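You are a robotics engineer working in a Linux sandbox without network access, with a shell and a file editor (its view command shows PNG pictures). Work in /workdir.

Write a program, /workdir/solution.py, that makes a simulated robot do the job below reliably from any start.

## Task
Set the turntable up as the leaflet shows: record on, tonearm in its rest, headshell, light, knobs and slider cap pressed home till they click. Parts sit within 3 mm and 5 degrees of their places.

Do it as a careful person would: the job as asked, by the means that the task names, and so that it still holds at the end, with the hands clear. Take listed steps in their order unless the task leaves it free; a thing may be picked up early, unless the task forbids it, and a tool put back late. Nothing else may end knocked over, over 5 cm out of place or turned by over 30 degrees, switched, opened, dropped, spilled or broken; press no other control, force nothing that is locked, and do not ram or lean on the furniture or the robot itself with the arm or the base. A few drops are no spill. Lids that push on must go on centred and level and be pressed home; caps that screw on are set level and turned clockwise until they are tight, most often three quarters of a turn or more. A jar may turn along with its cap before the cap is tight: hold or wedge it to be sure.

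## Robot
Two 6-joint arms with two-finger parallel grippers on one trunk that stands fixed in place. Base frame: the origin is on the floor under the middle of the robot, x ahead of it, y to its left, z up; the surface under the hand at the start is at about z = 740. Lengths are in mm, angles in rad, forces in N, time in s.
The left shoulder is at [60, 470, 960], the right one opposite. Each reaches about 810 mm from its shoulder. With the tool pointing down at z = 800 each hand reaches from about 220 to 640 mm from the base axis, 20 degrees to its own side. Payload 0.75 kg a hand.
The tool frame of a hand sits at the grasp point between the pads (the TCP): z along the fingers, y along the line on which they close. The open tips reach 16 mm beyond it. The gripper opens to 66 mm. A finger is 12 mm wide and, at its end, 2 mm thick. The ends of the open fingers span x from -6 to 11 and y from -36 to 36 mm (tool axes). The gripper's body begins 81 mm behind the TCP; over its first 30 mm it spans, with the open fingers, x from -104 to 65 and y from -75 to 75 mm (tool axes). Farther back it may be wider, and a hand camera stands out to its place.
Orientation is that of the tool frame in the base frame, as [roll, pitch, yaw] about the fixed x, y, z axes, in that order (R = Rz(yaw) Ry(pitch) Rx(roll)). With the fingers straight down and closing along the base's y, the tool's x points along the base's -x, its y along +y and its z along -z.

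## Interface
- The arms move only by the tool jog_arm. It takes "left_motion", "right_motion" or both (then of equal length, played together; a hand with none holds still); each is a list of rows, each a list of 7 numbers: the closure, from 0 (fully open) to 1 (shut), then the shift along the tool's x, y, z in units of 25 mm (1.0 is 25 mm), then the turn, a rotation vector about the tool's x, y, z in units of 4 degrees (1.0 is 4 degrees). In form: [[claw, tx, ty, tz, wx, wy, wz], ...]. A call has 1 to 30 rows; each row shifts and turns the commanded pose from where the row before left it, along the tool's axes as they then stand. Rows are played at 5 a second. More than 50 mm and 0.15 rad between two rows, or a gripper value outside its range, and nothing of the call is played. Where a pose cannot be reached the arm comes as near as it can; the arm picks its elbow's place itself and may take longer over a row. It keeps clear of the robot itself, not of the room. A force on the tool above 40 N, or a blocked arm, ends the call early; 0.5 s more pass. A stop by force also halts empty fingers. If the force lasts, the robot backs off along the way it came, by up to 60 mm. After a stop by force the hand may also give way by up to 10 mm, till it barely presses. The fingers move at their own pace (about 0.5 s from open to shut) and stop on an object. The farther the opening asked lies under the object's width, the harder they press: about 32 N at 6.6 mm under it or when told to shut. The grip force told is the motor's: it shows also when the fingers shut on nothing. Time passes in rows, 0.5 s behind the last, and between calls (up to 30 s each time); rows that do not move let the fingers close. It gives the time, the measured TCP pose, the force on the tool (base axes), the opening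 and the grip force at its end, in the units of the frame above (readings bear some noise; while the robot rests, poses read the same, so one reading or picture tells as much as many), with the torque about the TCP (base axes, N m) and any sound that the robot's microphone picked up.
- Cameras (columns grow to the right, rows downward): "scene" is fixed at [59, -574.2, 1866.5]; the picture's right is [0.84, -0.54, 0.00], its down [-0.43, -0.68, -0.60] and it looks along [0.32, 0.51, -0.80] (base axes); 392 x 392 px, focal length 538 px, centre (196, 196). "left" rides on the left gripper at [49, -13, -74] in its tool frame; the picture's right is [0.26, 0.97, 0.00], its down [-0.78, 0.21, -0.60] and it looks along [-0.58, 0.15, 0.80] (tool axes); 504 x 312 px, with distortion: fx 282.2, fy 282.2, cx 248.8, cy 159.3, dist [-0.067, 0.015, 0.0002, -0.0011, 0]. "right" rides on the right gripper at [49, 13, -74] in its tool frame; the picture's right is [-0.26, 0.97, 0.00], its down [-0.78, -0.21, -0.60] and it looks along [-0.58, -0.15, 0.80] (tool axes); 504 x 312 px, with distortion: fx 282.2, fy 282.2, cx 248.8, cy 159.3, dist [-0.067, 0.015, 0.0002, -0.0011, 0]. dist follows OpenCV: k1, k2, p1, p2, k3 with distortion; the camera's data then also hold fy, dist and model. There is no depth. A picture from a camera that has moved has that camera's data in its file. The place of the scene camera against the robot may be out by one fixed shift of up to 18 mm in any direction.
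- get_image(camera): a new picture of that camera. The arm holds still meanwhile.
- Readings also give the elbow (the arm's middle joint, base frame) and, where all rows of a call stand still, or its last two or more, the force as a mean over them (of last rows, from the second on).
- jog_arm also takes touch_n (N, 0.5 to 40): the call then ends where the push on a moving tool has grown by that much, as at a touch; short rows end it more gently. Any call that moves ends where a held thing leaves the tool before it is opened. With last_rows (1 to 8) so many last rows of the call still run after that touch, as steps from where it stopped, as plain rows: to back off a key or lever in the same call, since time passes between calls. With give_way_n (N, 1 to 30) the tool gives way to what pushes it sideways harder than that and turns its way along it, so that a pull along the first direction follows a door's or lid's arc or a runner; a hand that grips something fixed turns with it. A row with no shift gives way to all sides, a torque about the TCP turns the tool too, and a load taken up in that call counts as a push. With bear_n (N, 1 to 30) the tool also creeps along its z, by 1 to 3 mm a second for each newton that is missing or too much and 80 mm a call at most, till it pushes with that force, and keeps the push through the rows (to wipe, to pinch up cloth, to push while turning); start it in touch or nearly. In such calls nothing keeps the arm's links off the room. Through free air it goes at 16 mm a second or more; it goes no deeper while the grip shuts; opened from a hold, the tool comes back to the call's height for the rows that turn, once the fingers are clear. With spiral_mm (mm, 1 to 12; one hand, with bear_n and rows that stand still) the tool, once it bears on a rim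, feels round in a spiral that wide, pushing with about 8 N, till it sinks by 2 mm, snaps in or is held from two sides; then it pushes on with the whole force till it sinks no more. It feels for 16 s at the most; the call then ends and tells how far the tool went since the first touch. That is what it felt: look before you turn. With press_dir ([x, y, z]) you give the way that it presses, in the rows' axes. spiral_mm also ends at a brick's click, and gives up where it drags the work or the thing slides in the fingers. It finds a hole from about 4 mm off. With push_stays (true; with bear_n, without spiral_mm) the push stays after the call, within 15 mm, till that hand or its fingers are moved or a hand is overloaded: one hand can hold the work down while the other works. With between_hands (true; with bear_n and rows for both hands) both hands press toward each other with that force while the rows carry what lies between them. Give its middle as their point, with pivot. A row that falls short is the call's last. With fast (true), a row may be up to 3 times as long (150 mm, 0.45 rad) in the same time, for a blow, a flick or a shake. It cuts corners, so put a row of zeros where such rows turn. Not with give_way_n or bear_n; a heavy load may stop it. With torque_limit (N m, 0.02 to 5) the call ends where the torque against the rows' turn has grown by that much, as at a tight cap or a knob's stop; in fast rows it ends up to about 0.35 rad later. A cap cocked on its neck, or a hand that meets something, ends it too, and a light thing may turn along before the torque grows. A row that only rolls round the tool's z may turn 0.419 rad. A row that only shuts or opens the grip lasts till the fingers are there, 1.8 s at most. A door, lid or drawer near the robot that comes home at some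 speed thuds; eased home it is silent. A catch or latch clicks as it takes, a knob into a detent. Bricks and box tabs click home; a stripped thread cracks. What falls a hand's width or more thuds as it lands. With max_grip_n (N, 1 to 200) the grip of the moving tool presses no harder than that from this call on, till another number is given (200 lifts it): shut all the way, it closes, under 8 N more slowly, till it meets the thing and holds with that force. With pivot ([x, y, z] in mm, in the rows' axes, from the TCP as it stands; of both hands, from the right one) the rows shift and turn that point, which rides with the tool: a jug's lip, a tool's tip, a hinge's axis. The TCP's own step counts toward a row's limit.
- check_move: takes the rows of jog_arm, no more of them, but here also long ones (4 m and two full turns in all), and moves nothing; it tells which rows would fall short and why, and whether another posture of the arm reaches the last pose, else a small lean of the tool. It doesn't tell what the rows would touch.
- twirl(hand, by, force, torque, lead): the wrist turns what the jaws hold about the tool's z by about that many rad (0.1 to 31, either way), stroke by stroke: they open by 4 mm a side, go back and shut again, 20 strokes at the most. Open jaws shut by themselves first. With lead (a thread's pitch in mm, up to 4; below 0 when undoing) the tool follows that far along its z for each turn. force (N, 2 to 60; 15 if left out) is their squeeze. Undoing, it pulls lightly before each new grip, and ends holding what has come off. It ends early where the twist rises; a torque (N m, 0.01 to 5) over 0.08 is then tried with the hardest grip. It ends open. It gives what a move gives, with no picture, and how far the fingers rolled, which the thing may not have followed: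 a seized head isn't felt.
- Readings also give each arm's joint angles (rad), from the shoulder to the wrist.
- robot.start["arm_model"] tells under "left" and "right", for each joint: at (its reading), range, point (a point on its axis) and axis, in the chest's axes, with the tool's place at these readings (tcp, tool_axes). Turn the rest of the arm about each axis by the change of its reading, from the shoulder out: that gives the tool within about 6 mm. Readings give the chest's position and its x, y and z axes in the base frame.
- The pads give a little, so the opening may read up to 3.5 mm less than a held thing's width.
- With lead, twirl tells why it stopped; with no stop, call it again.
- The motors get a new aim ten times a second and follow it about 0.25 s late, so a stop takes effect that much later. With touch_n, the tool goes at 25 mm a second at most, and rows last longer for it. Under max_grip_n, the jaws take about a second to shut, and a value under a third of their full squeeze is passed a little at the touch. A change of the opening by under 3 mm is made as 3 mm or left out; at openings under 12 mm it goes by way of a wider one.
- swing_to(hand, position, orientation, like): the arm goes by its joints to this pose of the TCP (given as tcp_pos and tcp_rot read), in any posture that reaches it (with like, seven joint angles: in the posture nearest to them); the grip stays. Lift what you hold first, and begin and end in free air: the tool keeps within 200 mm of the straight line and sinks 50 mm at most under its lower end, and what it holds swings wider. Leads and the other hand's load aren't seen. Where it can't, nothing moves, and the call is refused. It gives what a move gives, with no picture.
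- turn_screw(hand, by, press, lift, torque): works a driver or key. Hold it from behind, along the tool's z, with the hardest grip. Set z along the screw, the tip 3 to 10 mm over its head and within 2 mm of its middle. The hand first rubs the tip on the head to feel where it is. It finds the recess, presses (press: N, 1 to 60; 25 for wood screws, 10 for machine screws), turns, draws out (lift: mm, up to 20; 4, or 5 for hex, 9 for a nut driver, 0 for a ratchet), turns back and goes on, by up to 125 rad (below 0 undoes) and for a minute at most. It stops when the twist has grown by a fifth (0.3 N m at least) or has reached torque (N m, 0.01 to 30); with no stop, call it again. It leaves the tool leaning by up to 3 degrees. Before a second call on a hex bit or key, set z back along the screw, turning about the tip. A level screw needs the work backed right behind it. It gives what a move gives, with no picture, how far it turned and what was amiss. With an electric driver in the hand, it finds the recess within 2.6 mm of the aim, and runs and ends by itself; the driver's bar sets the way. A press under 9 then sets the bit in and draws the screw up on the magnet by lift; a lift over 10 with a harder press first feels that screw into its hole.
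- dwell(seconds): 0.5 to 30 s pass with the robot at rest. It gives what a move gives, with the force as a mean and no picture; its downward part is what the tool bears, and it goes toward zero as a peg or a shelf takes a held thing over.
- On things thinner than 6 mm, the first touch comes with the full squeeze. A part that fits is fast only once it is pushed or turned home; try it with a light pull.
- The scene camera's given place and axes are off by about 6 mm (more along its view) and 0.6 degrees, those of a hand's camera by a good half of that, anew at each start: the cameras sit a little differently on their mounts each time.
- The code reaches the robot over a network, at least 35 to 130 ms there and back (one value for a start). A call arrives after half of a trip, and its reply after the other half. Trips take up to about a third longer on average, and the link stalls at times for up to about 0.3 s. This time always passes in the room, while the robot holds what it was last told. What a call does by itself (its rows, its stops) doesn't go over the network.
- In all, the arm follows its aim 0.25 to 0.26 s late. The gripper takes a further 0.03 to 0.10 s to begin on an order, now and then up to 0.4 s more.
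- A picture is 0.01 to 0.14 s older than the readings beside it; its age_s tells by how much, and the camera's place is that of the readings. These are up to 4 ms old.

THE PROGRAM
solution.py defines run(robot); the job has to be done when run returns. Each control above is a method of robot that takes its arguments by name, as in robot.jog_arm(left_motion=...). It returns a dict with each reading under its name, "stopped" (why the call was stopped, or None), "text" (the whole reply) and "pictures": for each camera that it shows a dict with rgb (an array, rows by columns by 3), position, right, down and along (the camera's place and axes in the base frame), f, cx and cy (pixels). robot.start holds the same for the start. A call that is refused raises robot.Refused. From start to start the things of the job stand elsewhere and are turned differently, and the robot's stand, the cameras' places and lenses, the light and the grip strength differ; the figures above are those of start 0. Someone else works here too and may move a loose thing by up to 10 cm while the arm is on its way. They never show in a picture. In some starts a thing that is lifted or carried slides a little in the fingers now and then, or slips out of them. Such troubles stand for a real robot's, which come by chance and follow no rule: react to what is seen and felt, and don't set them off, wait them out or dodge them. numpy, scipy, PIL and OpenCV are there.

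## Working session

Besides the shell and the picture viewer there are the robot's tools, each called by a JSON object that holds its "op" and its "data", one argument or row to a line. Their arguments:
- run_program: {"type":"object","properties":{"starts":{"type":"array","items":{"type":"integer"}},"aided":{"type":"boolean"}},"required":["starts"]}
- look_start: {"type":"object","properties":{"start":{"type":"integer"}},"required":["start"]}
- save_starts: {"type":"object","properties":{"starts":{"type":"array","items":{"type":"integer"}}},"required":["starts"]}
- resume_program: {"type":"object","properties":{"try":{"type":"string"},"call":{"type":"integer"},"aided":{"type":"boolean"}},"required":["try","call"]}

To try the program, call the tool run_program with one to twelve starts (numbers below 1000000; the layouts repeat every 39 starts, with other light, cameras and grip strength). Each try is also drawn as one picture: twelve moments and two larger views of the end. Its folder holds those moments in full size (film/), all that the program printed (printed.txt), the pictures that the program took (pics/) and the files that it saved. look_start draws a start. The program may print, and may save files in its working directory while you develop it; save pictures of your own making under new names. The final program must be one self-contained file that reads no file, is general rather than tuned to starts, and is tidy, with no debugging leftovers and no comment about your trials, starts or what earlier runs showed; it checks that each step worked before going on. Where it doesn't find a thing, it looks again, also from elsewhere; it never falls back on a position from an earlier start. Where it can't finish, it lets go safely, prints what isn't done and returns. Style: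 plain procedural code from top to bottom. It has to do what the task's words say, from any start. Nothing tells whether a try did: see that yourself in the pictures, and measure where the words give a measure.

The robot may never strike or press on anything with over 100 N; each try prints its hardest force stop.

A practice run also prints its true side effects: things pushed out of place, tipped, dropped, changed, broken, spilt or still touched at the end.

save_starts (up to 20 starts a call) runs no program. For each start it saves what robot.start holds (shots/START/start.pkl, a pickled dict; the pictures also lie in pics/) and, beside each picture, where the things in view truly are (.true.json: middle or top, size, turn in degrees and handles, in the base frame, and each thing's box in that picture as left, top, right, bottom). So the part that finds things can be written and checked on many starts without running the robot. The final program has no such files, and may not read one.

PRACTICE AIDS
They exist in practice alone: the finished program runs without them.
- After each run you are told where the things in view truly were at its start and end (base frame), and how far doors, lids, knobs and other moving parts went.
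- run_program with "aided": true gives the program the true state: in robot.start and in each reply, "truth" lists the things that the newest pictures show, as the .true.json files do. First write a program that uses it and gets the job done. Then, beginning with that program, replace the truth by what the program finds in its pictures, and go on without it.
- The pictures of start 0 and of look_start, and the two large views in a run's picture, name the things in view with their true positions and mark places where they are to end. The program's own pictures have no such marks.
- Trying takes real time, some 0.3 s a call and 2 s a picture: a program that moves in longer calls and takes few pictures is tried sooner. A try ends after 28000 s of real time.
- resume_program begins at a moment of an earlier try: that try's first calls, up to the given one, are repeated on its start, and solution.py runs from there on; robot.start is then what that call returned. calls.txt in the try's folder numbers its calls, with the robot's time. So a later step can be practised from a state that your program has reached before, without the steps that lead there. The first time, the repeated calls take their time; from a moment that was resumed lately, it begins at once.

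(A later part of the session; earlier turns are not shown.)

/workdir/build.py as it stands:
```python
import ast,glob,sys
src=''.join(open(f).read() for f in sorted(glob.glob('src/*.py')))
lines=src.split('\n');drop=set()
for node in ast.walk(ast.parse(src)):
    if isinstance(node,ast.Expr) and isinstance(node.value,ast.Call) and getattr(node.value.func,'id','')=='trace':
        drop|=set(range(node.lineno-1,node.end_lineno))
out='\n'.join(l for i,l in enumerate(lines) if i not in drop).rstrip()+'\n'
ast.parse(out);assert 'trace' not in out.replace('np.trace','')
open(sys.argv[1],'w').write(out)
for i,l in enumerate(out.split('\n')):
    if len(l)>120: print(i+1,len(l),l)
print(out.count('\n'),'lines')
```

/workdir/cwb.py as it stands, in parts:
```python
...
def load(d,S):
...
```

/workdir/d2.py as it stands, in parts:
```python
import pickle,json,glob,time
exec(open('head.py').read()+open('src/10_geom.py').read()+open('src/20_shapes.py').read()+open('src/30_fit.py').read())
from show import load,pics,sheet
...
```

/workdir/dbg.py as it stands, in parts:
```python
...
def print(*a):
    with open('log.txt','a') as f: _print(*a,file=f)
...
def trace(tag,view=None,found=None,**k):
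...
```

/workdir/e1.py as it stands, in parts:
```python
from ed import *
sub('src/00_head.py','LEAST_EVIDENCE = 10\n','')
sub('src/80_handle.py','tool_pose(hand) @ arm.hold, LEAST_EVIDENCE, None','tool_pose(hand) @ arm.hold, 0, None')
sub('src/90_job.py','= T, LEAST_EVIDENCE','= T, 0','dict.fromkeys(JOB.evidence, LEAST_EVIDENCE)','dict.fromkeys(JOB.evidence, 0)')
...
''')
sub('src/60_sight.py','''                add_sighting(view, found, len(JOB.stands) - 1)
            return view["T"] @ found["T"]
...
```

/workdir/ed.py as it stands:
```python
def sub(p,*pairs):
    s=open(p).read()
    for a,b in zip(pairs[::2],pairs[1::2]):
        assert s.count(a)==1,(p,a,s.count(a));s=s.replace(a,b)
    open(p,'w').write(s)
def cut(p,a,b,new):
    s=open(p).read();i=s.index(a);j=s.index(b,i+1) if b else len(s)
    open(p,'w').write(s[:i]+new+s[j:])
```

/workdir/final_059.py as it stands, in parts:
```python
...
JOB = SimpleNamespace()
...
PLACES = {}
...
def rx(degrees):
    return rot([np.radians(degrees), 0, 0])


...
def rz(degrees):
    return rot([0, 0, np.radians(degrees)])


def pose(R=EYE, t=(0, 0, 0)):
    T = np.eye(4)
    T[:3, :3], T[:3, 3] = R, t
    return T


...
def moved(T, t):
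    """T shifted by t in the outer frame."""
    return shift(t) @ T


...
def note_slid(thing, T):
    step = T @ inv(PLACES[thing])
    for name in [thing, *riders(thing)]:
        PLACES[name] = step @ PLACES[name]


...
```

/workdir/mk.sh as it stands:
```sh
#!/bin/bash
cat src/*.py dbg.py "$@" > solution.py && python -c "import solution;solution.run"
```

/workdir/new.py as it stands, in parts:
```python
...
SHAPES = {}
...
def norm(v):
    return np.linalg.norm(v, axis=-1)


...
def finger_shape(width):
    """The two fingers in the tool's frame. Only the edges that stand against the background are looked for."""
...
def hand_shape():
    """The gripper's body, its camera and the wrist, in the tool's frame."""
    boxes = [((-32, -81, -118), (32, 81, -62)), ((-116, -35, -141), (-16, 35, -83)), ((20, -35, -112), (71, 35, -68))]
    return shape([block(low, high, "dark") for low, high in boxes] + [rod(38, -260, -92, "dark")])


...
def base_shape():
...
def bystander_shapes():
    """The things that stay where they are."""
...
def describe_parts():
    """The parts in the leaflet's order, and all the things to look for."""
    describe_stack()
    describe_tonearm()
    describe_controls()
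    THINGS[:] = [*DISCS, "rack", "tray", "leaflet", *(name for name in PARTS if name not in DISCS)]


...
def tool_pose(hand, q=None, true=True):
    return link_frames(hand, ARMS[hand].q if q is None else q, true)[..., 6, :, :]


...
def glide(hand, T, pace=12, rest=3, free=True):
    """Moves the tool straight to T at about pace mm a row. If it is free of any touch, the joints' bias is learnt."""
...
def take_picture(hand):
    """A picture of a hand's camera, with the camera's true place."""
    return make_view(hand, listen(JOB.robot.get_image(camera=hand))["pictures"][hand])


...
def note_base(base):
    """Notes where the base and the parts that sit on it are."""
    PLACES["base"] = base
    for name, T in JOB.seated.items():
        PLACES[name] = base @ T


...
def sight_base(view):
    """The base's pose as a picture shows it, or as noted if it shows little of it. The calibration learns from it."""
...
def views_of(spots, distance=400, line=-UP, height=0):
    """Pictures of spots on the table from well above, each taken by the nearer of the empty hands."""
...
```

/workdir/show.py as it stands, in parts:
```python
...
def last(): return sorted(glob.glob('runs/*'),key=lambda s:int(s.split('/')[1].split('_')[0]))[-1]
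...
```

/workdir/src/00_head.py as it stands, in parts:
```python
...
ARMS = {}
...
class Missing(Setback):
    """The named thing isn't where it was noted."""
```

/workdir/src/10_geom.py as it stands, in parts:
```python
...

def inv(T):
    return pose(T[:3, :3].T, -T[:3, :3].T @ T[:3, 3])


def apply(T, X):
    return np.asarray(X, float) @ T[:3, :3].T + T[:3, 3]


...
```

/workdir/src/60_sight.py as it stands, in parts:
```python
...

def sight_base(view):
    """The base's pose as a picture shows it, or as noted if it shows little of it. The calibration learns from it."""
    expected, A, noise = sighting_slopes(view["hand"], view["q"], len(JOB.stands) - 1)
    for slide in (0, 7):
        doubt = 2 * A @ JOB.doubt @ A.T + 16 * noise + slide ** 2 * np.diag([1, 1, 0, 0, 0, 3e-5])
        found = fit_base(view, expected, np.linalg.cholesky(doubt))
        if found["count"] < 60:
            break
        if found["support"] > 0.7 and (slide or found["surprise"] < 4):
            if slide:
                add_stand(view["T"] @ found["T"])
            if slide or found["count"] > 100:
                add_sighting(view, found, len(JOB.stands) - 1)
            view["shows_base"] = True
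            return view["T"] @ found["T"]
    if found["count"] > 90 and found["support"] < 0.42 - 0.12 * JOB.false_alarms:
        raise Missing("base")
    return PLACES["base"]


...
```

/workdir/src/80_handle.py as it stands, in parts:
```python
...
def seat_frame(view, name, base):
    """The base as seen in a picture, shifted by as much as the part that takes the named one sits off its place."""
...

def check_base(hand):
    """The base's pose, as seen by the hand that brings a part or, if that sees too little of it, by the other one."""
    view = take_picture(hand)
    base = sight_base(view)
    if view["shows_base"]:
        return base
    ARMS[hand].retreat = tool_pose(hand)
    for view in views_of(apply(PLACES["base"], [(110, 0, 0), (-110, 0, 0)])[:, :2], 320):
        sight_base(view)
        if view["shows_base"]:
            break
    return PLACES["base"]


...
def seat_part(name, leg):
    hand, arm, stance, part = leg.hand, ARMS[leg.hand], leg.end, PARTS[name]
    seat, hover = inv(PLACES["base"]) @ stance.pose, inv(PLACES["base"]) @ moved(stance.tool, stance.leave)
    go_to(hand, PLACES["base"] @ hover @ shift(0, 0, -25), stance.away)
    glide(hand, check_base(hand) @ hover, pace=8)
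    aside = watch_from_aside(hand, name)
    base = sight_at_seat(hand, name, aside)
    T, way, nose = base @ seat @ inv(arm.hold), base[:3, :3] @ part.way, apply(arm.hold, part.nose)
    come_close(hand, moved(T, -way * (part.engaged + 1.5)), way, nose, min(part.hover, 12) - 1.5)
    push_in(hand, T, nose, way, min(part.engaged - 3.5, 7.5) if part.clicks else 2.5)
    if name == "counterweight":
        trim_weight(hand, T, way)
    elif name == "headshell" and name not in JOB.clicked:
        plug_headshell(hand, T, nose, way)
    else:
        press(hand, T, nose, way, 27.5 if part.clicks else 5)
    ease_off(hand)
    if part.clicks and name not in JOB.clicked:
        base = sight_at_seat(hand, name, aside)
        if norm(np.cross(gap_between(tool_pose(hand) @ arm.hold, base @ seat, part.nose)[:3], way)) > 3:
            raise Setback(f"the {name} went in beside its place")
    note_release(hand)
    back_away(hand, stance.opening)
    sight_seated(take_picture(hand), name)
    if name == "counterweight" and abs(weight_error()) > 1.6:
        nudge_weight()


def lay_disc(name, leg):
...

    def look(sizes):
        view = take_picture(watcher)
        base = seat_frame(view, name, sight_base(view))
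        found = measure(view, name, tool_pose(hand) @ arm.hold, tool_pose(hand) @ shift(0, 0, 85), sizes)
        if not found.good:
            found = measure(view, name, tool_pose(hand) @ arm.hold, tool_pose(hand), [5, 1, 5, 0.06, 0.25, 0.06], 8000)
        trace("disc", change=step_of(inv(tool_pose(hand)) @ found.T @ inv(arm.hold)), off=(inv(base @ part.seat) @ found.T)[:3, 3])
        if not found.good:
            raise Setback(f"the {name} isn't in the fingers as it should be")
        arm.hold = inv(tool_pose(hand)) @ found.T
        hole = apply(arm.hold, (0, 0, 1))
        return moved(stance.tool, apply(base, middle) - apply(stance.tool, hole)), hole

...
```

```bash
cd /workdir && cat somepics.py; ls runs/059_start337/pics/*.png | sed 's/.*pics.//' | tr '\n' ' '; sed -n 84,125p runs/059_start337/calls.txt | tr '\n' ';'; cat src/50_move.py
```

```text
import sys,glob,os
from PIL import Image, ImageDraw
d=glob.glob('runs/%03d_start%s'%(int(sys.argv[1]),sys.argv[2]))[0]
ps=sorted(glob.glob(d+'/pics/*.png'),key=lambda p:int(os.path.basename(p).split('_')[0]))
if len(sys.argv)==3: print(' '.join(os.path.basename(p)[:-4] for p in ps[-45:])); sys.exit()
ps=[p for p in ps if str(int(os.path.basename(p).split('_')[0])) in sys.argv[3:]]
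W,H,n=504,312,3
im=Image.new('RGB',(W*n,H*((len(ps)+n-1)//n)))
for k,p in enumerate(ps):
    im.paste(Image.open(p).convert('RGB').resize((W,H)),(k%n*W,k//n*H)); ImageDraw.Draw(im).text((k%n*W+3,k//n*H+3),os.path.basename(p),fill=(255,255,0))
im.save('v/a.png')
000_left.png 000_right.png 000_scene.png 003_right.png 007_right.png 010_left.png 015_right.png 020_right.png 024_right.png 030_left.png 033_left.png 037_left.png 040_left.png 044_left.png 047_left.png 051_left.png 054_left.png 058_left.png 062_left.png 066_left.png 070_left.png 074_left.png 078_left.png 082_right.png 085_right.png 089_right.png 092_right.png 096_right.png 099_right.png 103_right.png 110_left.png 116_left.png 121_left.png 124_right.png 126_left.png 142_left.png 150_left.png 156_left.png 162_left.png 165_right.png 167_left.png 193_left.png 200_left.png 215_left.png 220_left.png 225_left.png 230_left.png 236_left.png 241_right.png 245_right.png 259_right.png 264_left.png 84 136.9 s jog_arm;85 137.0 s get_image;86 151.8 s swing_to;87 153.1 s jog_arm;88 155.1 s swing_to;89 156.8 s swing_to;90 158.0 s jog_arm;91 158.2 s get_image;92 160.4 s jog_arm;93 162.2 s jog_arm;94 163.7 s jog_arm;95 165.7 s jog_arm;96 165.8 s get_image;97 167.7 s swing_to;98 170.5 s swing_to;99 171.8 s jog_arm;100 171.9 s get_image;101 174.7 s swing_to;102 175.9 s jog_arm;103 176.0 s get_image;104 178.3 s jog_arm;105 178.5 s get_image;106 180.4 s jog_arm;107 182.0 s jog_arm;108 183.2 s jog_arm;109 184.5 s jog_arm;110 185.7 s jog_arm;111 187.0 s jog_arm;112 188.8 s jog_arm;113 190.7 s jog_arm;114 192.5 s jog_arm;115 194.1 s jog_arm;116 196.2 s jog_arm;117 197.6 s jog_arm;118 200.2 s jog_arm;119 200.4 s get_image;120 202.8 s swing_to;121 204.7 s swing_to;122 207.5 s swing_to;123 208.9 s swing_to;124 210.1 s jog_arm;125 212.0 s jog_arm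;# ---------------------------------------------------------------- moving the arms

def read_pose(reply, hand):
    return pose(Rotation.from_euler("xyz", reply[hand + "_tcp_rot"]).as_matrix(), reply[hand + "_tcp_pos"])


def listen(reply):
    """Notes when the part that is being fitted has clicked home."""
    if "snap" in str(reply.get("heard")):
        JOB.clicked.add(JOB.part)
    return reply


def take_readings(reply):
    """Notes a reply. The joint readings are coarse, so they are fused with the finer pose reading."""
    for hand, arm in ARMS.items():
        q = np.delete(reply[hand + "_joint angles"], 2)
        J, weights = jacobian(hand, q), np.repeat([1 / 0.1 ** 2, 1 / 0.001 ** 2], 3)
        miss = gap_between(tool_pose(hand, q, true=False), read_pose(reply, hand))
        arm.q = q + np.linalg.solve((J.T * weights) @ J + np.eye(6) / 0.00055 ** 2, (J.T * weights) @ miss)
        arm.width = reply[hand + "_gripper_width"]
    return listen(reply)


def play(hand, aims, rest=3):
    """Sends the arm through joint aims, one row each, and lets it come to rest. Tells why it was stopped, if it was."""
    arm = ARMS[hand]
    poses = tool_pose(hand, np.array([arm.aim, *aims]), true=False)
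    steps = [step_of(inv(a) @ b) / ROW_UNITS for a, b in zip(poses, poses[1:])] + rest * [np.zeros(6)]
    rows = [[float(arm.claw), *step.tolist()] for step in steps]
    for first in range(0, len(rows), 30):
        try:
            reply = take_readings(JOB.robot.jog_arm(**{hand + "_motion": rows[first:first + 30]}))
        except JOB.robot.Refused as refusal:
            reply = dict(stopped=str(refusal))
        if reply["stopped"]:
            break
    if reply["stopped"]:
        arm.aim, arm.aim_is_sure = arm.q - sag(hand, arm.q), False
    elif len(aims):
        arm.aim = aims[-1]
    return reply["stopped"]


def aim_for(hand, q, way):
    """The aim that brings the joints to q when they go the given way: it leads them by their sag and friction."""
    return q - sag(hand, q) - ARMS[hand].bias + FRICTION * way


def learn_bias(hand, before, way):
    """Notes what sag and friction leave unexplained in the joints that have just moved the way they were driven."""
    arm = ARMS[hand]
    slipped = ((arm.q - before) * way > 0.002) & arm.aim_is_sure
    arm.bias = np.clip(arm.bias + 0.55 * slipped * (aim_for(hand, arm.q, way) - arm.aim), -0.03, 0.03)


def glide(hand, T, pace=12, rest=3, free=True):
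    """Moves the tool straight to T at about pace mm a row. If it is free of any touch, the joints' bias is learnt."""
    arm = ARMS[hand]
    start, path = tool_pose(hand), [arm.q]
    gap = gap_between(start, T)
    count = int(max(norm(gap[:3]) / pace, norm(gap[3:]) / 0.07)) + 1
    for share in np.arange(1, count + 1) / count:
        path.append(exact_joints(hand, between(start, T, share), path[-1]))
    path = np.array(path)
    if joint_room(hand, path[-1]) < -0.1 or norm(gap_between(tool_pose(hand, path[-1]), T)[:3]) > 4:
        raise Setback("a pose is out of reach")
    ways = np.tanh(np.diff(path, axis=0) * count / 0.0015)
    if play(hand, aim_for(hand, path[1:], ways), rest):
        raise Setback("the hand was stopped")
    if free:
        learn_bias(hand, path[0], ways[-1])


def settle(hand, T, point, within, axis=np.zeros(3), tries=6, free=True):
    """Nudges the tool till the given point of it lies where T has it. Small misses along the axis don't count."""
    arm, miss, in_vain = ARMS[hand], np.inf, 0
    for tried in range(tries):
        gap = gap_between(tool_pose(hand), T, point)
        gap[:3] -= axis * np.clip(gap[:3] @ axis, -1, 1)
        in_vain, miss = in_vain + norm(gap[:3]) * (norm(gap[:3]) > max(0.85 * miss, 2)), norm(gap[:3])
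        if miss < within * max(1, 2 * tried / tries) and norm(gap[3:]) < 0.02 or free and in_vain > 7:
            return
        J = jacobian(hand, arm.q, point) * np.repeat([1, 40], 3)[:, None]
        damping = np.diag([15, 15, 15, 90, 90, 20]) ** 2
        step = 0.8 * np.linalg.solve(J.T @ J + damping, J.T @ (gap * np.repeat([1, 40], 3)))
        way, before = np.sign(step) * (np.abs(step) * norm(J.T) > 0.2), arm.q
        aim = aim_for(hand, arm.q + step, 0.85 * way)
        aim = np.where(way * (aim - arm.aim) < np.abs(step), arm.aim + step * np.abs(way), aim)
        if play(hand, [aim], rest=2):
            raise Setback("the hand was stopped")
        if free:
            learn_bias(hand, before, way)


def swing(hand, q, halvings=3):
    """Moves the arm by its joints to the readings q, in stretches that each keep close to a straight line."""
    arm = ARMS[hand]
    arm.retreat = None
    aim = np.clip(aim_for(hand, q, np.tanh((q - arm.q) / 0.05)), *arm.limits.T)
    path = tool_pose(hand, np.linspace(arm.aim, aim, 9), true=False)
    at = path[:, :3, 3]
    curved = norm(at - np.linspace(at[0], at[-1], 9)).max() > 110 or at[:, 2].min() < at[[0, -1], 2].min() - 30
    if halvings and curved:
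        middles = arm.q + np.outer([0.5, 0.4, 0.6, 0.3, 0.7, 0.2, 0.8], q - arm.q)
        swing(hand, middles[np.minimum(np.abs(middles[:, 4]), 0.3).argmax()], halvings - 1)
        swing(hand, q, halvings - 1)
        return
    try:
        stopped = take_readings(JOB.robot.swing_to(
            hand=hand, position=at[-1].tolist(), like=np.insert(aim, 2, 0).tolist(),
            orientation=Rotation.from_matrix(path[-1, :3, :3]).as_euler("xyz").tolist()))["stopped"]
    except JOB.robot.Refused:
        trace("swing refused", q=arm.q, to=q, why=__import__("sys").exc_info()[1])
        stopped = play(hand, np.linspace(arm.aim, aim, int(np.abs(aim - arm.aim).sum() / 0.06) + 2)[1:])
    arm.aim, arm.aim_is_sure = aim, not stopped and np.abs(arm.q - q).max() < 0.25
    if not arm.aim_is_sure:
        arm.aim = arm.q - sag(hand, arm.q)
        raise Setback("a swing went astray")


def withdraw(hand):
    """Takes a hand back out of close quarters, by the way that was noted for it."""
    arm = ARMS[hand]
    if arm.retreat is not None:
        T, arm.retreat = arm.retreat, None
        glide(hand, T, pace=6, free=False)


def set_opening(hand, width):
    claw = float(np.clip(1 - width / FULL_OPENING, 0, 1))
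    if claw != ARMS[hand].claw:
        ARMS[hand].claw = claw
        play(hand, [], rest=3)


def take_picture(hand):
    """A picture of a hand's camera, with the camera's true place."""
    return make_view(hand, listen(JOB.robot.get_image(camera=hand))["pictures"][hand])


def make_view(hand, picture):
    arm = ARMS[hand]
    rgb = np.asarray(picture["rgb"])
    return dict(hand=hand, q=arm.q, width=arm.width, rgb=rgb, image=rgb.astype(np.float32), f=picture["f"],
                fy=picture.get("fy", picture["f"]), cx=picture["cx"] - 0.5, cy=picture["cy"] - 0.5,
                dist=np.array(picture.get("dist", np.zeros(5)), float), T=tool_pose(hand) @ camera_pose(hand),
                shows_base=False)


def wake_up(robot):
    """Sets up what is known about the arms from the start's readings."""
    JOB.robot, JOB.sightings, JOB.stands, JOB.seated, JOB.part, JOB.handled = robot, [], [], {}, None, set()
    JOB.clicked, JOB.ends_known, JOB.last_seen, JOB.failed_turns, JOB.towed = set(), set(), {}, [], {}
    JOB.setbacks, JOB.false_alarms, JOB.weight_in_doubt, JOB.sloped_view = Counter(), 0, False, None
    JOB.evidence, JOB.bare_table, JOB.table_colour = {}, np.zeros((0, 2)), 140 * TABLE_TINT
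    for notes in (PLACES, STOWAGE, THINGS):
        notes.clear()
    for hand in SHOULDERS:
        picture = robot.start["pictures"][hand]
        eye = pose(squared_up(np.c_[picture["right"], picture["down"], picture["along"]]), picture["position"])
        ARMS[hand] = SimpleNamespace(
            limits=np.delete(robot.start["arm_model"][hand]["range"], 2, 0), errors=np.zeros((8, 6)),
            error_poses=[np.eye(4)] * 8, camera=inv(read_pose(robot.start, hand)) @ eye,
            claw=0.0, bias=np.zeros(6), aim_is_sure=False, held=None, hold=None, grip=0, retreat=None, mishaps=0)
    take_readings(robot.start)
    for hand, arm in ARMS.items():
        arm.aim = arm.q - sag(hand, arm.q)
```

```bash
cd /workdir && python somepics.py 59 337 116 121 124 126 142 150 156 162 165 167 193 200
```

```text
(no output)
```

View /workdir/v/a.png

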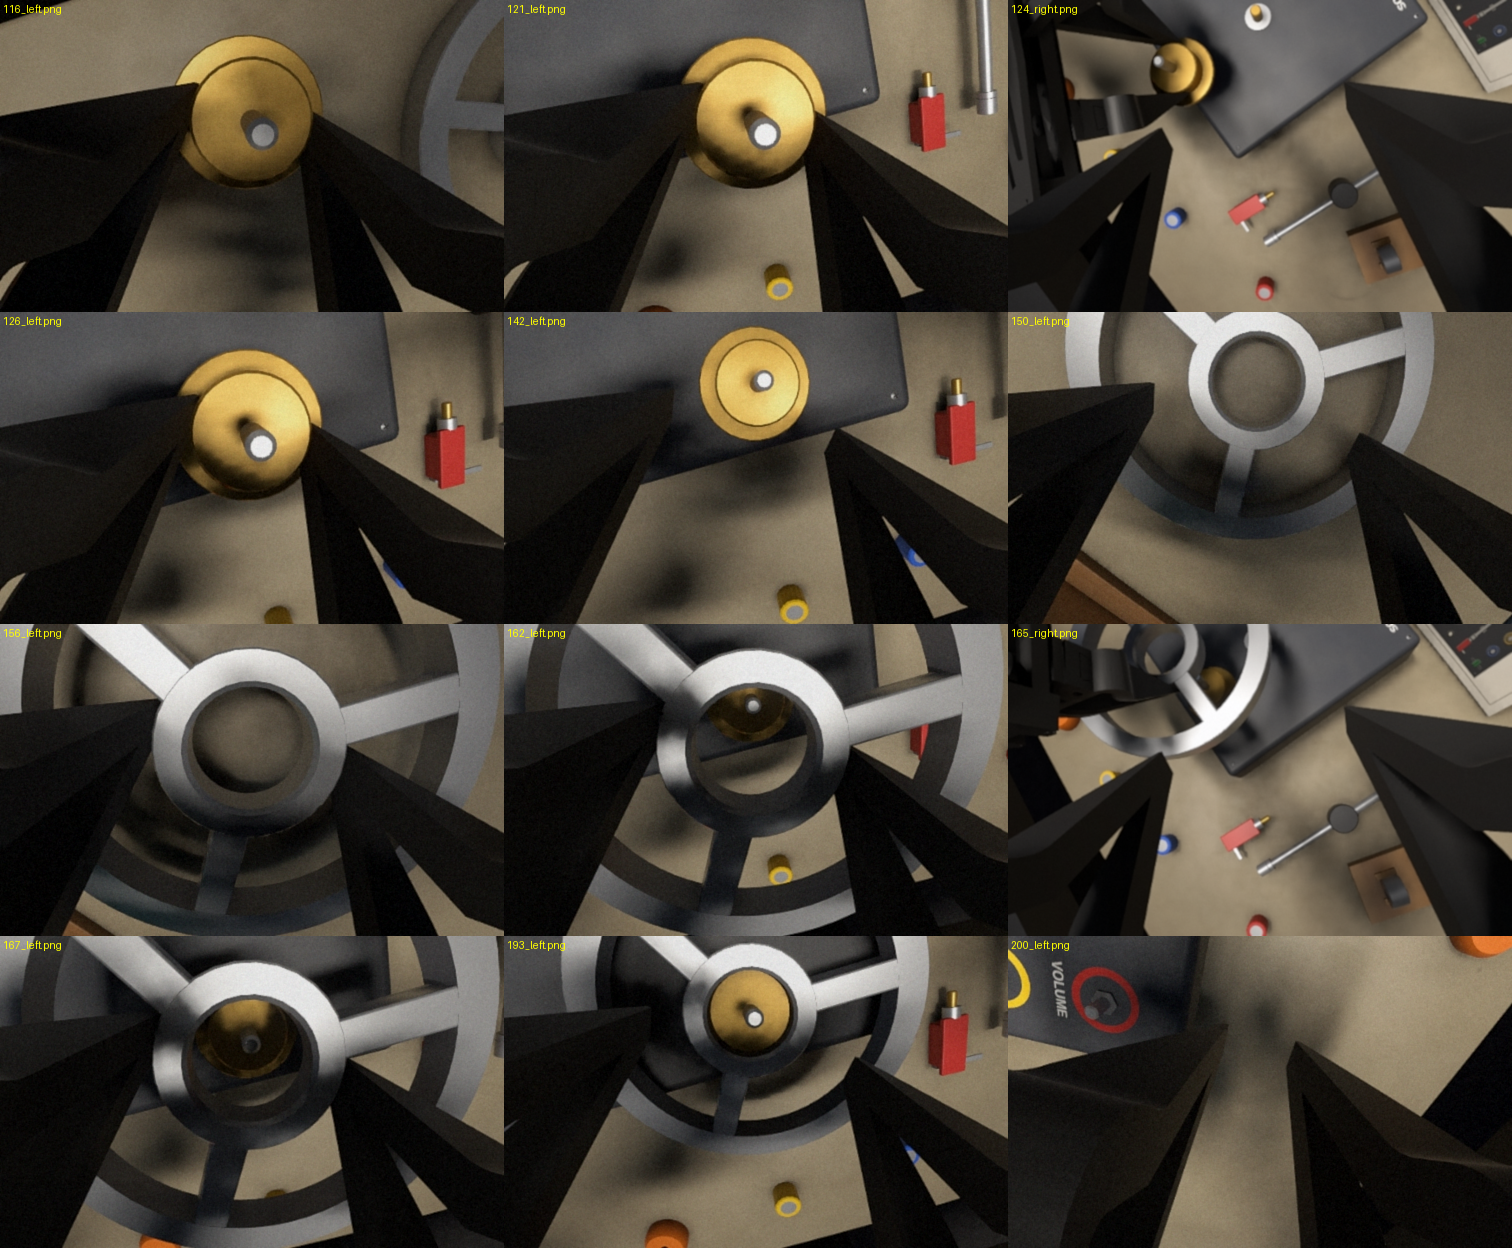

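```bash
cd /workdir && python - <<'EOF'
import final_059 as S, numpy as np
S.PLACES['rack']=S.pose(S.rz(-117),(510,394,740));S.PLACES['slipmat']=S.PLACES['rack']@S.pose(S.rx(90));S.JOB.seated={}
for call in range(4):
    rack=S.PLACES['rack']
    for t in (20,20,-20,-20,10,10,-10,-10):
        now=S.PLACES['rack'];S.note_slid('rack',S.moved(rack@S.pose(S.rz(t)),(5,5,0)));S.note_slid('rack',now)
    R=S.PLACES['rack'][:3,:3];print(call,np.abs(R.T@R-np.eye(3)).max())
EOF
for d in runs/04*_start* runs/05[5-8]_start*; do [ -f $d/log.txt ] && awk -v d=$d '/^SNAP/{p=$3" "$4} /MOVED/ && /turntable base/{print d,p,$0}' $d/log.txt; done | awk '{gsub(/[\[\]]/," ");print}' | head -60
```

```text
0 2.1502577496335107e-11
1 1.2528121752231058e-05
2 6762.922360776136
3 nan
runs/041_start142 hub       MOVED 86 turntable base  52. 83.  0.  turn 0 tilt 0
runs/042_start127 hub       MOVED 82 turntable base  23. 19.  0.  turn 0 tilt 0
runs/043_start212 hub       MOVED 79 turntable base  -4. 52.  0.  turn 0 tilt 0
runs/044_start221 hub       MOVED 82 turntable base  -6. 49.  0.  turn 0 tilt 0
runs/045_start229 blue knob      MOVED 844 turntable base  -3. -1.  5.  turn -1 tilt 2
runs/045_start229 blue knob      MOVED 846 turntable base  -2. -2. 12.  turn 0 tilt 7
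runs/045_start229 blue knob      MOVED 850 turntable base   22. -76.   9.  turn 10 tilt 11
runs/045_start229 blue knob      MOVED 851 turntable base  -4.  8.  0.  turn -2 tilt 11
runs/045_start229 blue knob      MOVED 852 turntable base  -24.   8. -27.  turn -10 tilt 0
runs/047_start242 hub       MOVED 120 turntable base  -9.  9.  0.  turn 4 tilt 0
runs/048_start248 tonearm       MOVED 292 turntable base  -3. -2.  0.  turn 1 tilt 0
runs/048_start252 hub       MOVED 90 turntable base  29. -9.  0.  turn -1 tilt 0
runs/058_start321 tonearm       MOVED 82 turntable base  50. -6.  0.  turn -7 tilt 0/workdir/final_059.py:1723: RuntimeWarning: overflow encountered in matmul
  PLACES[name] = step @ PLACES[name]
/workdir/final_059.py:134: RuntimeWarning: invalid value encountered in matmul
  return pose(T[:3, :3].T, -T[:3, :3].T @ T[:3, 3])
/workdir/final_059.py:1721: RuntimeWarning: invalid value encountered in matmul
  step = T @ inv(PLACES[thing])
/workdir/final_059.py:1723: RuntimeWarning: invalid value encountered in matmul
  PLACES[name] = step @ PLACES[name]
```

```bash
cd /workdir && cat > an22.py <<'EOF'
import re,glob,collections
import numpy as np
rows=collections.defaultdict(list)
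for f in sorted(glob.glob('runs/04[4-9]_start*/log.txt')):
    L=open(f).read().split('\n');part=None;seq=[]
    for l in L:
        if l.startswith('SNAP'): part=l.split(' ',2)[2];seq=[]
        m=re.match(r' *(\d+) +\d+ base v(\d+) support ([\d.]+) count (\d+) surprise ([\d.]+)',l)
        if m: seq.append((int(m[2]),float(m[3]),int(m[4]),float(m[5])))
        elif re.match(r' *\d+ +\d+ (shut|PLAN)',l): seq=[]
        elif re.match(r' *\d+ +\d+ close',l) and part and seq:
            ok=any(s>0.7 and c>=60 for v,s,c,u in seq);rows[part].append((ok,f[5:17],seq));seq=[]
for p,r in rows.items():
    bad=[x for x in r if not x[0]]
    print(p,len(r),'unconfirmed',len(bad))
    for b in bad[:4]: print('    ',b[1],[(s,c) for v,s,c,u in b[2]])
EOF
python an22.py
```

```text
hub 48 unconfirmed 0
platter 49 unconfirmed 2
     044_start220 [(0.91, 23), (0.99, 47), (1.0, 11)]
     049_start259 [(1.0, 23), (1.0, 49), (1.0, 13)]
slipmat 48 unconfirmed 0
adapter 48 unconfirmed 0
record 48 unconfirmed 0
tonearm 48 unconfirmed 0
counterweight 48 unconfirmed 0
headshell 87 unconfirmed 19
     044_start211 [(0.0, 0)]
     044_start218 [(0.0, 0)]
     044_start220 [(0.0, 0)]
     044_start222 [(0.0, 0)]
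red knob 46 unconfirmed 0
yellow knob 46 unconfirmed 0
blue knob 47 unconfirmed 0
cap 45 unconfirmed 0
light 48 unconfirmed 0
```

```bash
cd /workdir && python - <<'EOF'
from ed import sub
sub('src/10_geom.py','''def inv(T):
    return pose(T[:3, :3].T, -T[:3, :3].T @ T[:3, 3])


''','')
sub('src/00_head.py','''import numpy as np
''','''import numpy as np
from numpy.linalg import inv
''')
sub('src/80_handle.py','''def check_base(hand):
    """The base's pose, as seen by the hand that brings a part or, if that sees too little of it, by the other one."""
    view = take_picture(hand)
    base = sight_base(view)
    if view["shows_base"]:
        return base
    ARMS[hand].retreat = tool_pose(hand)
    for view in views_of(apply(PLACES["base"], [(110, 0, 0), (-110, 0, 0)])[:, :2], 320):
        sight_base(view)
        if view["shows_base"]:
            break
    return PLACES["base"]
''','''def confirm_base(views):
    """The base's pose from the first picture that plainly shows it. If none does, it has to be looked for anew."""
    for view in views:
        base = sight_base(view)
        if view["shows_base"]:
            return base
    if not JOB.false_alarms:
        raise Missing("base")
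    return PLACES["base"]


def views_of_base(hand):
    """A picture by the given hand, and then pictures of the base's two halves by an empty one."""
    yield take_picture(hand)
    ARMS[hand].retreat = tool_pose(hand)
    yield from views_of(apply(PLACES["base"], [(110, 0, 0), (-110, 0, 0)])[:, :2], 320)
''',
'''    glide(hand, check_base(hand) @ hover, pace=8)''','''    glide(hand, confirm_base(views_of_base(hand)) @ hover, pace=8)''',
'''    def look(sizes):
        view = take_picture(watcher)
        base = seat_frame(view, name, sight_base(view))
''','''    def look(sizes):
        view = take_picture(watcher)
        base = seat_frame(view, name, confirm_base([view]))
''')
EOF
grep -n "linalg.inv" src/*.py; cat d4.py | head -40; cat basem.py | head -30
```

```text
src/40_kin.py:117:            W = np.linalg.inv(np.linalg.inv(s["information"] + 1e-6 * np.eye(6)) + noise)
src/40_kin.py:127:    JOB.doubt = np.linalg.inv(H)
src/70_plan.py:60:            found.append((h * len(holds) + hold[k], cost[k], tools[k], poses[turn[k]], np.linalg.inv(holds)[hold[k]],
from d3 import *
exec(open('truthmap.py').read())
TRUTH={}
def load_snap(run,n):
    n,A,J,P,T=pickle.load(open(rundir(run)+'/snap%d.pkl'%n,'rb'));vars(JOB).update(J);PLACES.clear();PLACES.update(P);TRUTH.update(T)
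    for h,a in A.items(): ARMS[h]=SimpleNamespace(**a)
    if not PARTS: SHAPES['base']=base_shape();SHAPES['hand']=hand_shape();JOB.false_alarms=0;SHAPES.update(bystander_shapes());describe_parts()
def why(hand,q):
    c,r=arm_spheres(hand,q[None]);o={'floor/trunk':clearance(c,r,list(PLACES))[0]}
    for k in PLACES: o[k]=clearance(c,r,[j for j in PLACES if j!=k],table=False)[0]
    o['all']=arm_clearance(hand,q[None])[0]
    return {k:round(float(v),1) for k,v in o.items() if v<25}
G={'H': 47, 'kx': 126, 'ky0': 72, 'ky1': 22, 'ky2': -28, 'ro': 15.5, 'ri': 11.9, 'kr': 2.95, 'kh': 14.5, 'px': 58, 'py': 50, 'pr': 17, 'ph': 11.8, 'pinr': 3.95, 'pinh': 26.7, 'sx': 4, 'sy': -84, 'sr': 8.95, 'sh': 12.2, 'shole': 3.3, 'ox': -64, 'oy': 12, 'wr': 12, 'wh': 1.9, 'postr': 4.9, 'posth': 17.8, 'ry': -12, 'rw': 7.8, 'rt': 3.9, 'rh': 26.6, 'ri2': 4.6, 'tx': 126, 'ty': -80, 'tw': 3.9, 'tt': 0.95, 'th': 11.7, 'sl': 20, 'sw': 2.05, 'fil': 6.3, 'rtop': 33.6, 'X': 160, 'Y': 110, 'nr': 6.2, 'nh': 2}
def basemodel(G):
    g=type('g',(),G);H=g.H;P=[block((-g.X,-g.Y,0),(g.X,g.Y,H),'dark',g.fil,0.5)]
    P[0]['edges']['weight']*=P[0]['edges']['mid'][:,2]>12
    for y,c in ((g.ky0,'red'),(g.ky1,'yellow'),(g.ky2,'blue')):
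        T=shift(g.kx,y,H)
        P+=[printed_circle(g.ro,0,c,T),printed_circle(g.ri,0,c,T,hole=True),rod(g.kr,g.nh,g.kh,'any',T,(0,.6),.5)]
    T=shift(g.px,g.py,H);P+=[rod(g.pr,0,g.ph,'dark',T,(0,.7),.5),rod(g.pinr,g.ph,g.pinh,'any',T,(0,.8),.5)]
    T=shift(g.sx,g.sy,H);P+=[rod(g.sr,0,g.sh,'any',T,(0,.5)),printed_circle(g.shole,g.sh,'light',T,hole=True,weight=.5)]
    T=shift(g.ox,g.oy,H);P+=[printed_circle(g.wr,g.wh,'light',T),rod(g.postr,g.wh,g.posth,'gold',T,(0,.8))]
    P+=[block((g.px-g.rw,g.ry-g.rt,H),(g.px+g.rw,g.ry+g.rt,H+g.rh),'dark',0,.5)]
    P+=[block((g.px+s*(g.rw+g.ri2)/2-(g.rw-g.ri2)/2,g.ry-g.rt,H+g.rh),(g.px+s*(g.rw+g.ri2)/2+(g.rw-g.ri2)/2,g.ry+g.rt,H+g.rtop),'dark',0,.5) for s in(-1,1)]
    P+=[block((g.tx-g.tw,g.ty-g.tt,H),(g.tx+g.tw,g.ty+g.tt,H+g.th),'any',0,.5)]
    c=np.array([[1,1,0],[-1,1,0],[-1,-1,0],[1,-1,0]])*[g.sl,g.sw,0]+[g.tx,g.ty,H]
    P+=[printed_lines(c,np.roll(c,1,0),c.mean(0),(0,0,1),'dark',.5)]
    return shape(P)
def fingers(w):
    P=[]
    for s in(-1,1):
        V=np.array([(-6,0,16),(6,0,16),(-6,2,16),(6,2,16),(-24,0,-60),(32,0,-60),(-24,22,-60),(32,22,-60)],float)
        V[:,1]=s*(V[:,1]+w/2);P.append(solid(V,'dark'))
    return shape(P)
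```

```bash
cd /workdir && python - <<'EOF'
from ed import sub
sub('src/40_kin.py','np.linalg.inv(np.linalg.inv(s["information"]','inv(inv(s["information"]','np.linalg.inv(H)','inv(H)')
sub('src/70_plan.py','''poses[turn[k]], np.linalg.inv(holds)[hold[k]],
                          q[1, k],''','''poses[turn[k]], inv(holds)[hold[k]],
                          q[1, k],''')
EOF
python build.py new.py && cat > fc.py <<'EOF'
# noted base is wrong by a random move: what does sight_base say?
import sys,glob,re,pickle,numpy as np,collections,cv2,new as S
from multiprocessing import Pool
def work(d):
    txt=open(d+'/log.txt').read()
    if 'turntable base' in txt.split('SNAP')[1] if txt.count('SNAP')>3 else 1: return []
    snaps=re.findall(r'SNAP (\d+) (.*)',txt);L=pickle.load(open(d+'/log.pkl','rb'))[0];V=[v for t,v in L if t=='view']
    S.SHAPES.update(S.bystander_shapes(), base=S.base_shape(), hand=S.hand_shape());S.describe_parts()
    out=[];rng=np.random.default_rng(len(txt))
    for k in PARTK:
        if k+1>=len(snaps): continue
        n0,part=int(snaps[k][0]),snaps[k][1];n1=int(snaps[k+1][0])
        n,A,J,P,T=pickle.load(open(d+'/snap%d.pkl'%n0,'rb'));vars(S.JOB).update(J);S.JOB.sloped_view=None;S.JOB.false_alarms=0
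        for h,a in A.items(): S.ARMS[h]=S.SimpleNamespace(**a)
        S.add_sighting=lambda *a:None;S.add_stand=lambda *a:None
        B=S.JOB.stands[-1]
        vs=[v for v in V if n0<v['n']<n1 and any(t=='base' for t,f in v['fits'])][:2]
        for rep in range(4):
            W=S.moved(B@S.pose(S.rz(rng.uniform(-7,7)*rng.integers(2))),S.rz(rng.uniform(0,360))@(rng.uniform(12,100),0,0));S.JOB.stands[-1]=W
            for v in vs:
                v['image']=v['rgb'].astype(np.float32);v['shows_base']=False
                S.PLACES.clear();S.PLACES.update(v['places']);S.note_base(W)
                S.blockers_in=lambda view,but:[(S.finger_shape(view['width']),S.inv(view['cam']),0.8)]+[(S.SHAPES[n],S.inv(view['T'])@T,0.3) for n,T in S.PLACES.items() if n not in (*but,'unseen')]+[(S.SHAPES[part],f['T'],1.5) for t,f in view['fits'] if t==part][:1]
                try:
                    R=S.sight_base(v);e=S.norm(S.apply(R,(*S.POST,0))-S.apply(B,(*S.POST,0)))
                    r='unsure' if not v['shows_base'] else 'right' if e<2.5 else 'WRONG'
                    if r=='WRONG': print(d,part,v['i'],v['hand'],'moved',(W-B)[:2,3].round(),'err %.0f'%e,flush=True)
                except S.Missing: r='missing'
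                out.append((part,r))
    return out
PARTK=[0,1,2,5,8]
if __name__=='__main__':
    D=sorted(glob.glob('runs/04[89]_start*'))
    with Pool(2) as p: R=sum(p.map(work,D,1),[])
    for k,v in sorted(collections.Counter(R).items()): print(k,v)
EOF
time python fc.py
```

```text
2397 lines
runs/048_start245 tonearm 62 left moved [ -6. -23.] err 16
runs/048_start246 tonearm 57 right moved [-30. -17.] err 49
runs/048_start246 tonearm 58 right moved [-30. -17.] err 50
runs/048_start247 tonearm 58 right moved [-69. -16.] err 53
runs/048_start247 tonearm 59 right moved [-69. -16.] err 59
runs/048_start247 tonearm 58 right moved [-27.  29.] err 29
runs/048_start247 tonearm 59 right moved [-27.  29.] err 29
runs/048_start250 tonearm 62 right moved [-29.   2.] err 5
runs/049_start259 slipmat 41 left moved [48.  3.] err 15
runs/049_start258 red knob 79 right moved [-19. -20.] err 17
runs/049_start262 tonearm 58 right moved [-45. -21.] err 52
runs/049_start262 tonearm 59 right moved [-45. -21.] err 53
runs/049_start267 hub 28 left moved [ 3. 13.] err 3
('hub', 'WRONG') 1
('hub', 'missing') 120
('hub', 'right') 19
('hub', 'unsure') 44
('platter', 'missing') 116
('platter', 'right') 23
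('platter', 'unsure') 45
('red knob', 'WRONG') 1
('red knob', 'missing') 114
('red knob', 'right') 28
('red knob', 'unsure') 41
('slipmat', 'WRONG') 1
('slipmat', 'missing') 133
('slipmat', 'right') 37
('slipmat', 'unsure') 13
('tonearm', 'WRONG') 10
('tonearm', 'missing') 105
('tonearm', 'right') 33
('tonearm', 'unsure') 36
real	2m46.312s
user	5m16.953s
sys	0m2.788s
```

```bash
cd /workdir && python - <<'EOF'
from ed import sub
sub('fc.py',"""        B=S.JOB.stands[-1]
""","""        B=S.JOB.stands[-1];last=[0]
        def fb(view,T,spread,f=FB):
            r=f(view,T,spread);I=r['information'][np.ix_([0,1,5],[0,1,5])]*np.outer([1,1,.01],[1,1,.01]);last[0]=(round(np.linalg.eigvalsh(I)[0],2),round(r['support'],2),r['count']);return r
        S.fit_base=fb
""","PARTK=[0,1,2,5,8]","PARTK=[0,2,5,8];FB=S.fit_base","'err %.0f'%e,","'err %.0f'%e,last[0],",
"""            for v in vs:
""","""            if rep==4: W=B;S.JOB.stands[-1]=W
            for v in vs:
""","range(4)","range(5)","out.append((part,r))","out.append((part,r) if rep<4 else (part,'still '+r,'%.1f'%min(10,2**np.floor(np.log2(last[0][0]+.01)))))")
EOF
time python fc.py
```

```text
runs/048_start245 tonearm 62 left moved [ -6. -23.] err 16 (np.float64(1.11), np.float64(0.81), 178)
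runs/048_start248 tonearm 61 right moved [-13. -25.] err 6 (np.float64(48.58), np.float64(0.91), 386)
runs/048_start247 tonearm 58 right moved [-23.   6.] err 33 (np.float64(1.2), np.float64(0.86), 229)
runs/048_start247 tonearm 59 right moved [-23.   6.] err 36 (np.float64(3.2), np.float64(0.91), 246)
runs/048_start247 tonearm 58 right moved [-69. -16.] err 53 (np.float64(0.7), np.float64(0.88), 225)
runs/048_start247 tonearm 59 right moved [-69. -16.] err 59 (np.float64(0.32), np.float64(0.9), 241)
runs/048_start248 tonearm 61 right moved [0. 0.] err 6 (np.float64(48.6), np.float64(0.91), 386)
runs/049_start258 red knob 79 right moved [-19. -20.] err 17 (np.float64(0.58), np.float64(0.85), 267)
runs/049_start267 hub 28 left moved [ 3. 13.] err 3 (np.float64(55.79), np.float64(0.83), 455)
runs/049_start267 hub 28 left moved [0. 0.] err 3 (np.float64(55.74), np.float64(0.83), 458)
runs/049_start268 tonearm 60 right moved [ 36. -13.] err 49 (np.float64(0.42), np.float64(0.73), 196)
('hub', 'WRONG') 1
('hub', 'missing') 120
('hub', 'right') 19
('hub', 'still WRONG', '10.0') 1
('hub', 'still missing', '10.0') 8
('hub', 'still missing', '8.0') 1
('hub', 'still right', '10.0') 14
('hub', 'still right', '2.0') 1
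('hub', 'still right', '4.0') 3
('hub', 'still right', '8.0') 2
('hub', 'still unsure', '0.0') 1
('hub', 'still unsure', '10.0') 11
('hub', 'still unsure', '4.0') 1
('hub', 'still unsure', '8.0') 3
('hub', 'unsure') 44
('red knob', 'WRONG') 1
('red knob', 'missing') 107
('red knob', 'right') 33
('red knob', 'still right', '0.2') 1
('red knob', 'still right', '0.5') 1
('red knob', 'still right', '1.0') 1
('red knob', 'still right', '10.0') 27
('red knob', 'still right', '2.0') 1
('red knob', 'still right', '4.0') 4
('red knob', 'still right', '8.0') 10
('red knob', 'still unsure', '10.0') 1
('red knob', 'unsure') 43
('slipmat', 'missing') 136
('slipmat', 'right') 44
('slipmat', 'still missing', '2.0') 1
('slipmat', 'still right', '10.0') 45
('slipmat', 'unsure') 4
('tonearm', 'WRONG') 7
('tonearm', 'missing') 108
('tonearm', 'right') 27
('tonearm', 'still WRONG', '10.0') 1
('tonearm', 'still right', '10.0') 28
('tonearm', 'still right', '2.0') 4
('tonearm', 'still right', '4.0') 4
('tonearm', 'still right', '8.0') 8
('tonearm', 'still unsure', '10.0') 1
('tonearm', 'unsure') 42
real	2m29.426s
user	4m42.514s
sys	0m3.381s
```

```bash
cd /workdir && python - <<'EOF'
from ed import sub
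sub('src/60_sight.py','''def sight_base(view):
''','''def pins_down(found):
    """Whether a fit fixes a thing's place on the table in all directions, which a straight edge alone doesn't."""
    on_table = np.eye(6)[:, [0, 1, 5]] * [1, 1, 0.01]
    return np.linalg.eigvalsh(on_table.T @ found["information"] @ on_table)[0] > 4


def sight_base(view):
''','''            view["shows_base"] = True
''','''            view["shows_base"] = pins_down(found)
''')
sub('src/80_handle.py','''    if not JOB.false_alarms:
        raise Missing("base")
''','''    if not JOB.false_alarms:
        trace("base unconfirmed")
        raise Missing("base")
''')
EOF
cat build.py | head -40; ./mk.sh
```

```text
import ast,glob,sys
src=''.join(open(f).read() for f in sorted(glob.glob('src/*.py')))
lines=src.split('\n');drop=set()
for node in ast.walk(ast.parse(src)):
    if isinstance(node,ast.Expr) and isinstance(node.value,ast.Call) and getattr(node.value.func,'id','')=='trace':
        drop|=set(range(node.lineno-1,node.end_lineno))
out='\n'.join(l for i,l in enumerate(lines) if i not in drop).rstrip()+'\n'
ast.parse(out);assert 'trace' not in out.replace('np.trace','')
open(sys.argv[1],'w').write(out)
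for i,l in enumerate(out.split('\n')):
    if len(l)>120: print(i+1,len(l),l)
print(out.count('\n'),'lines')
```

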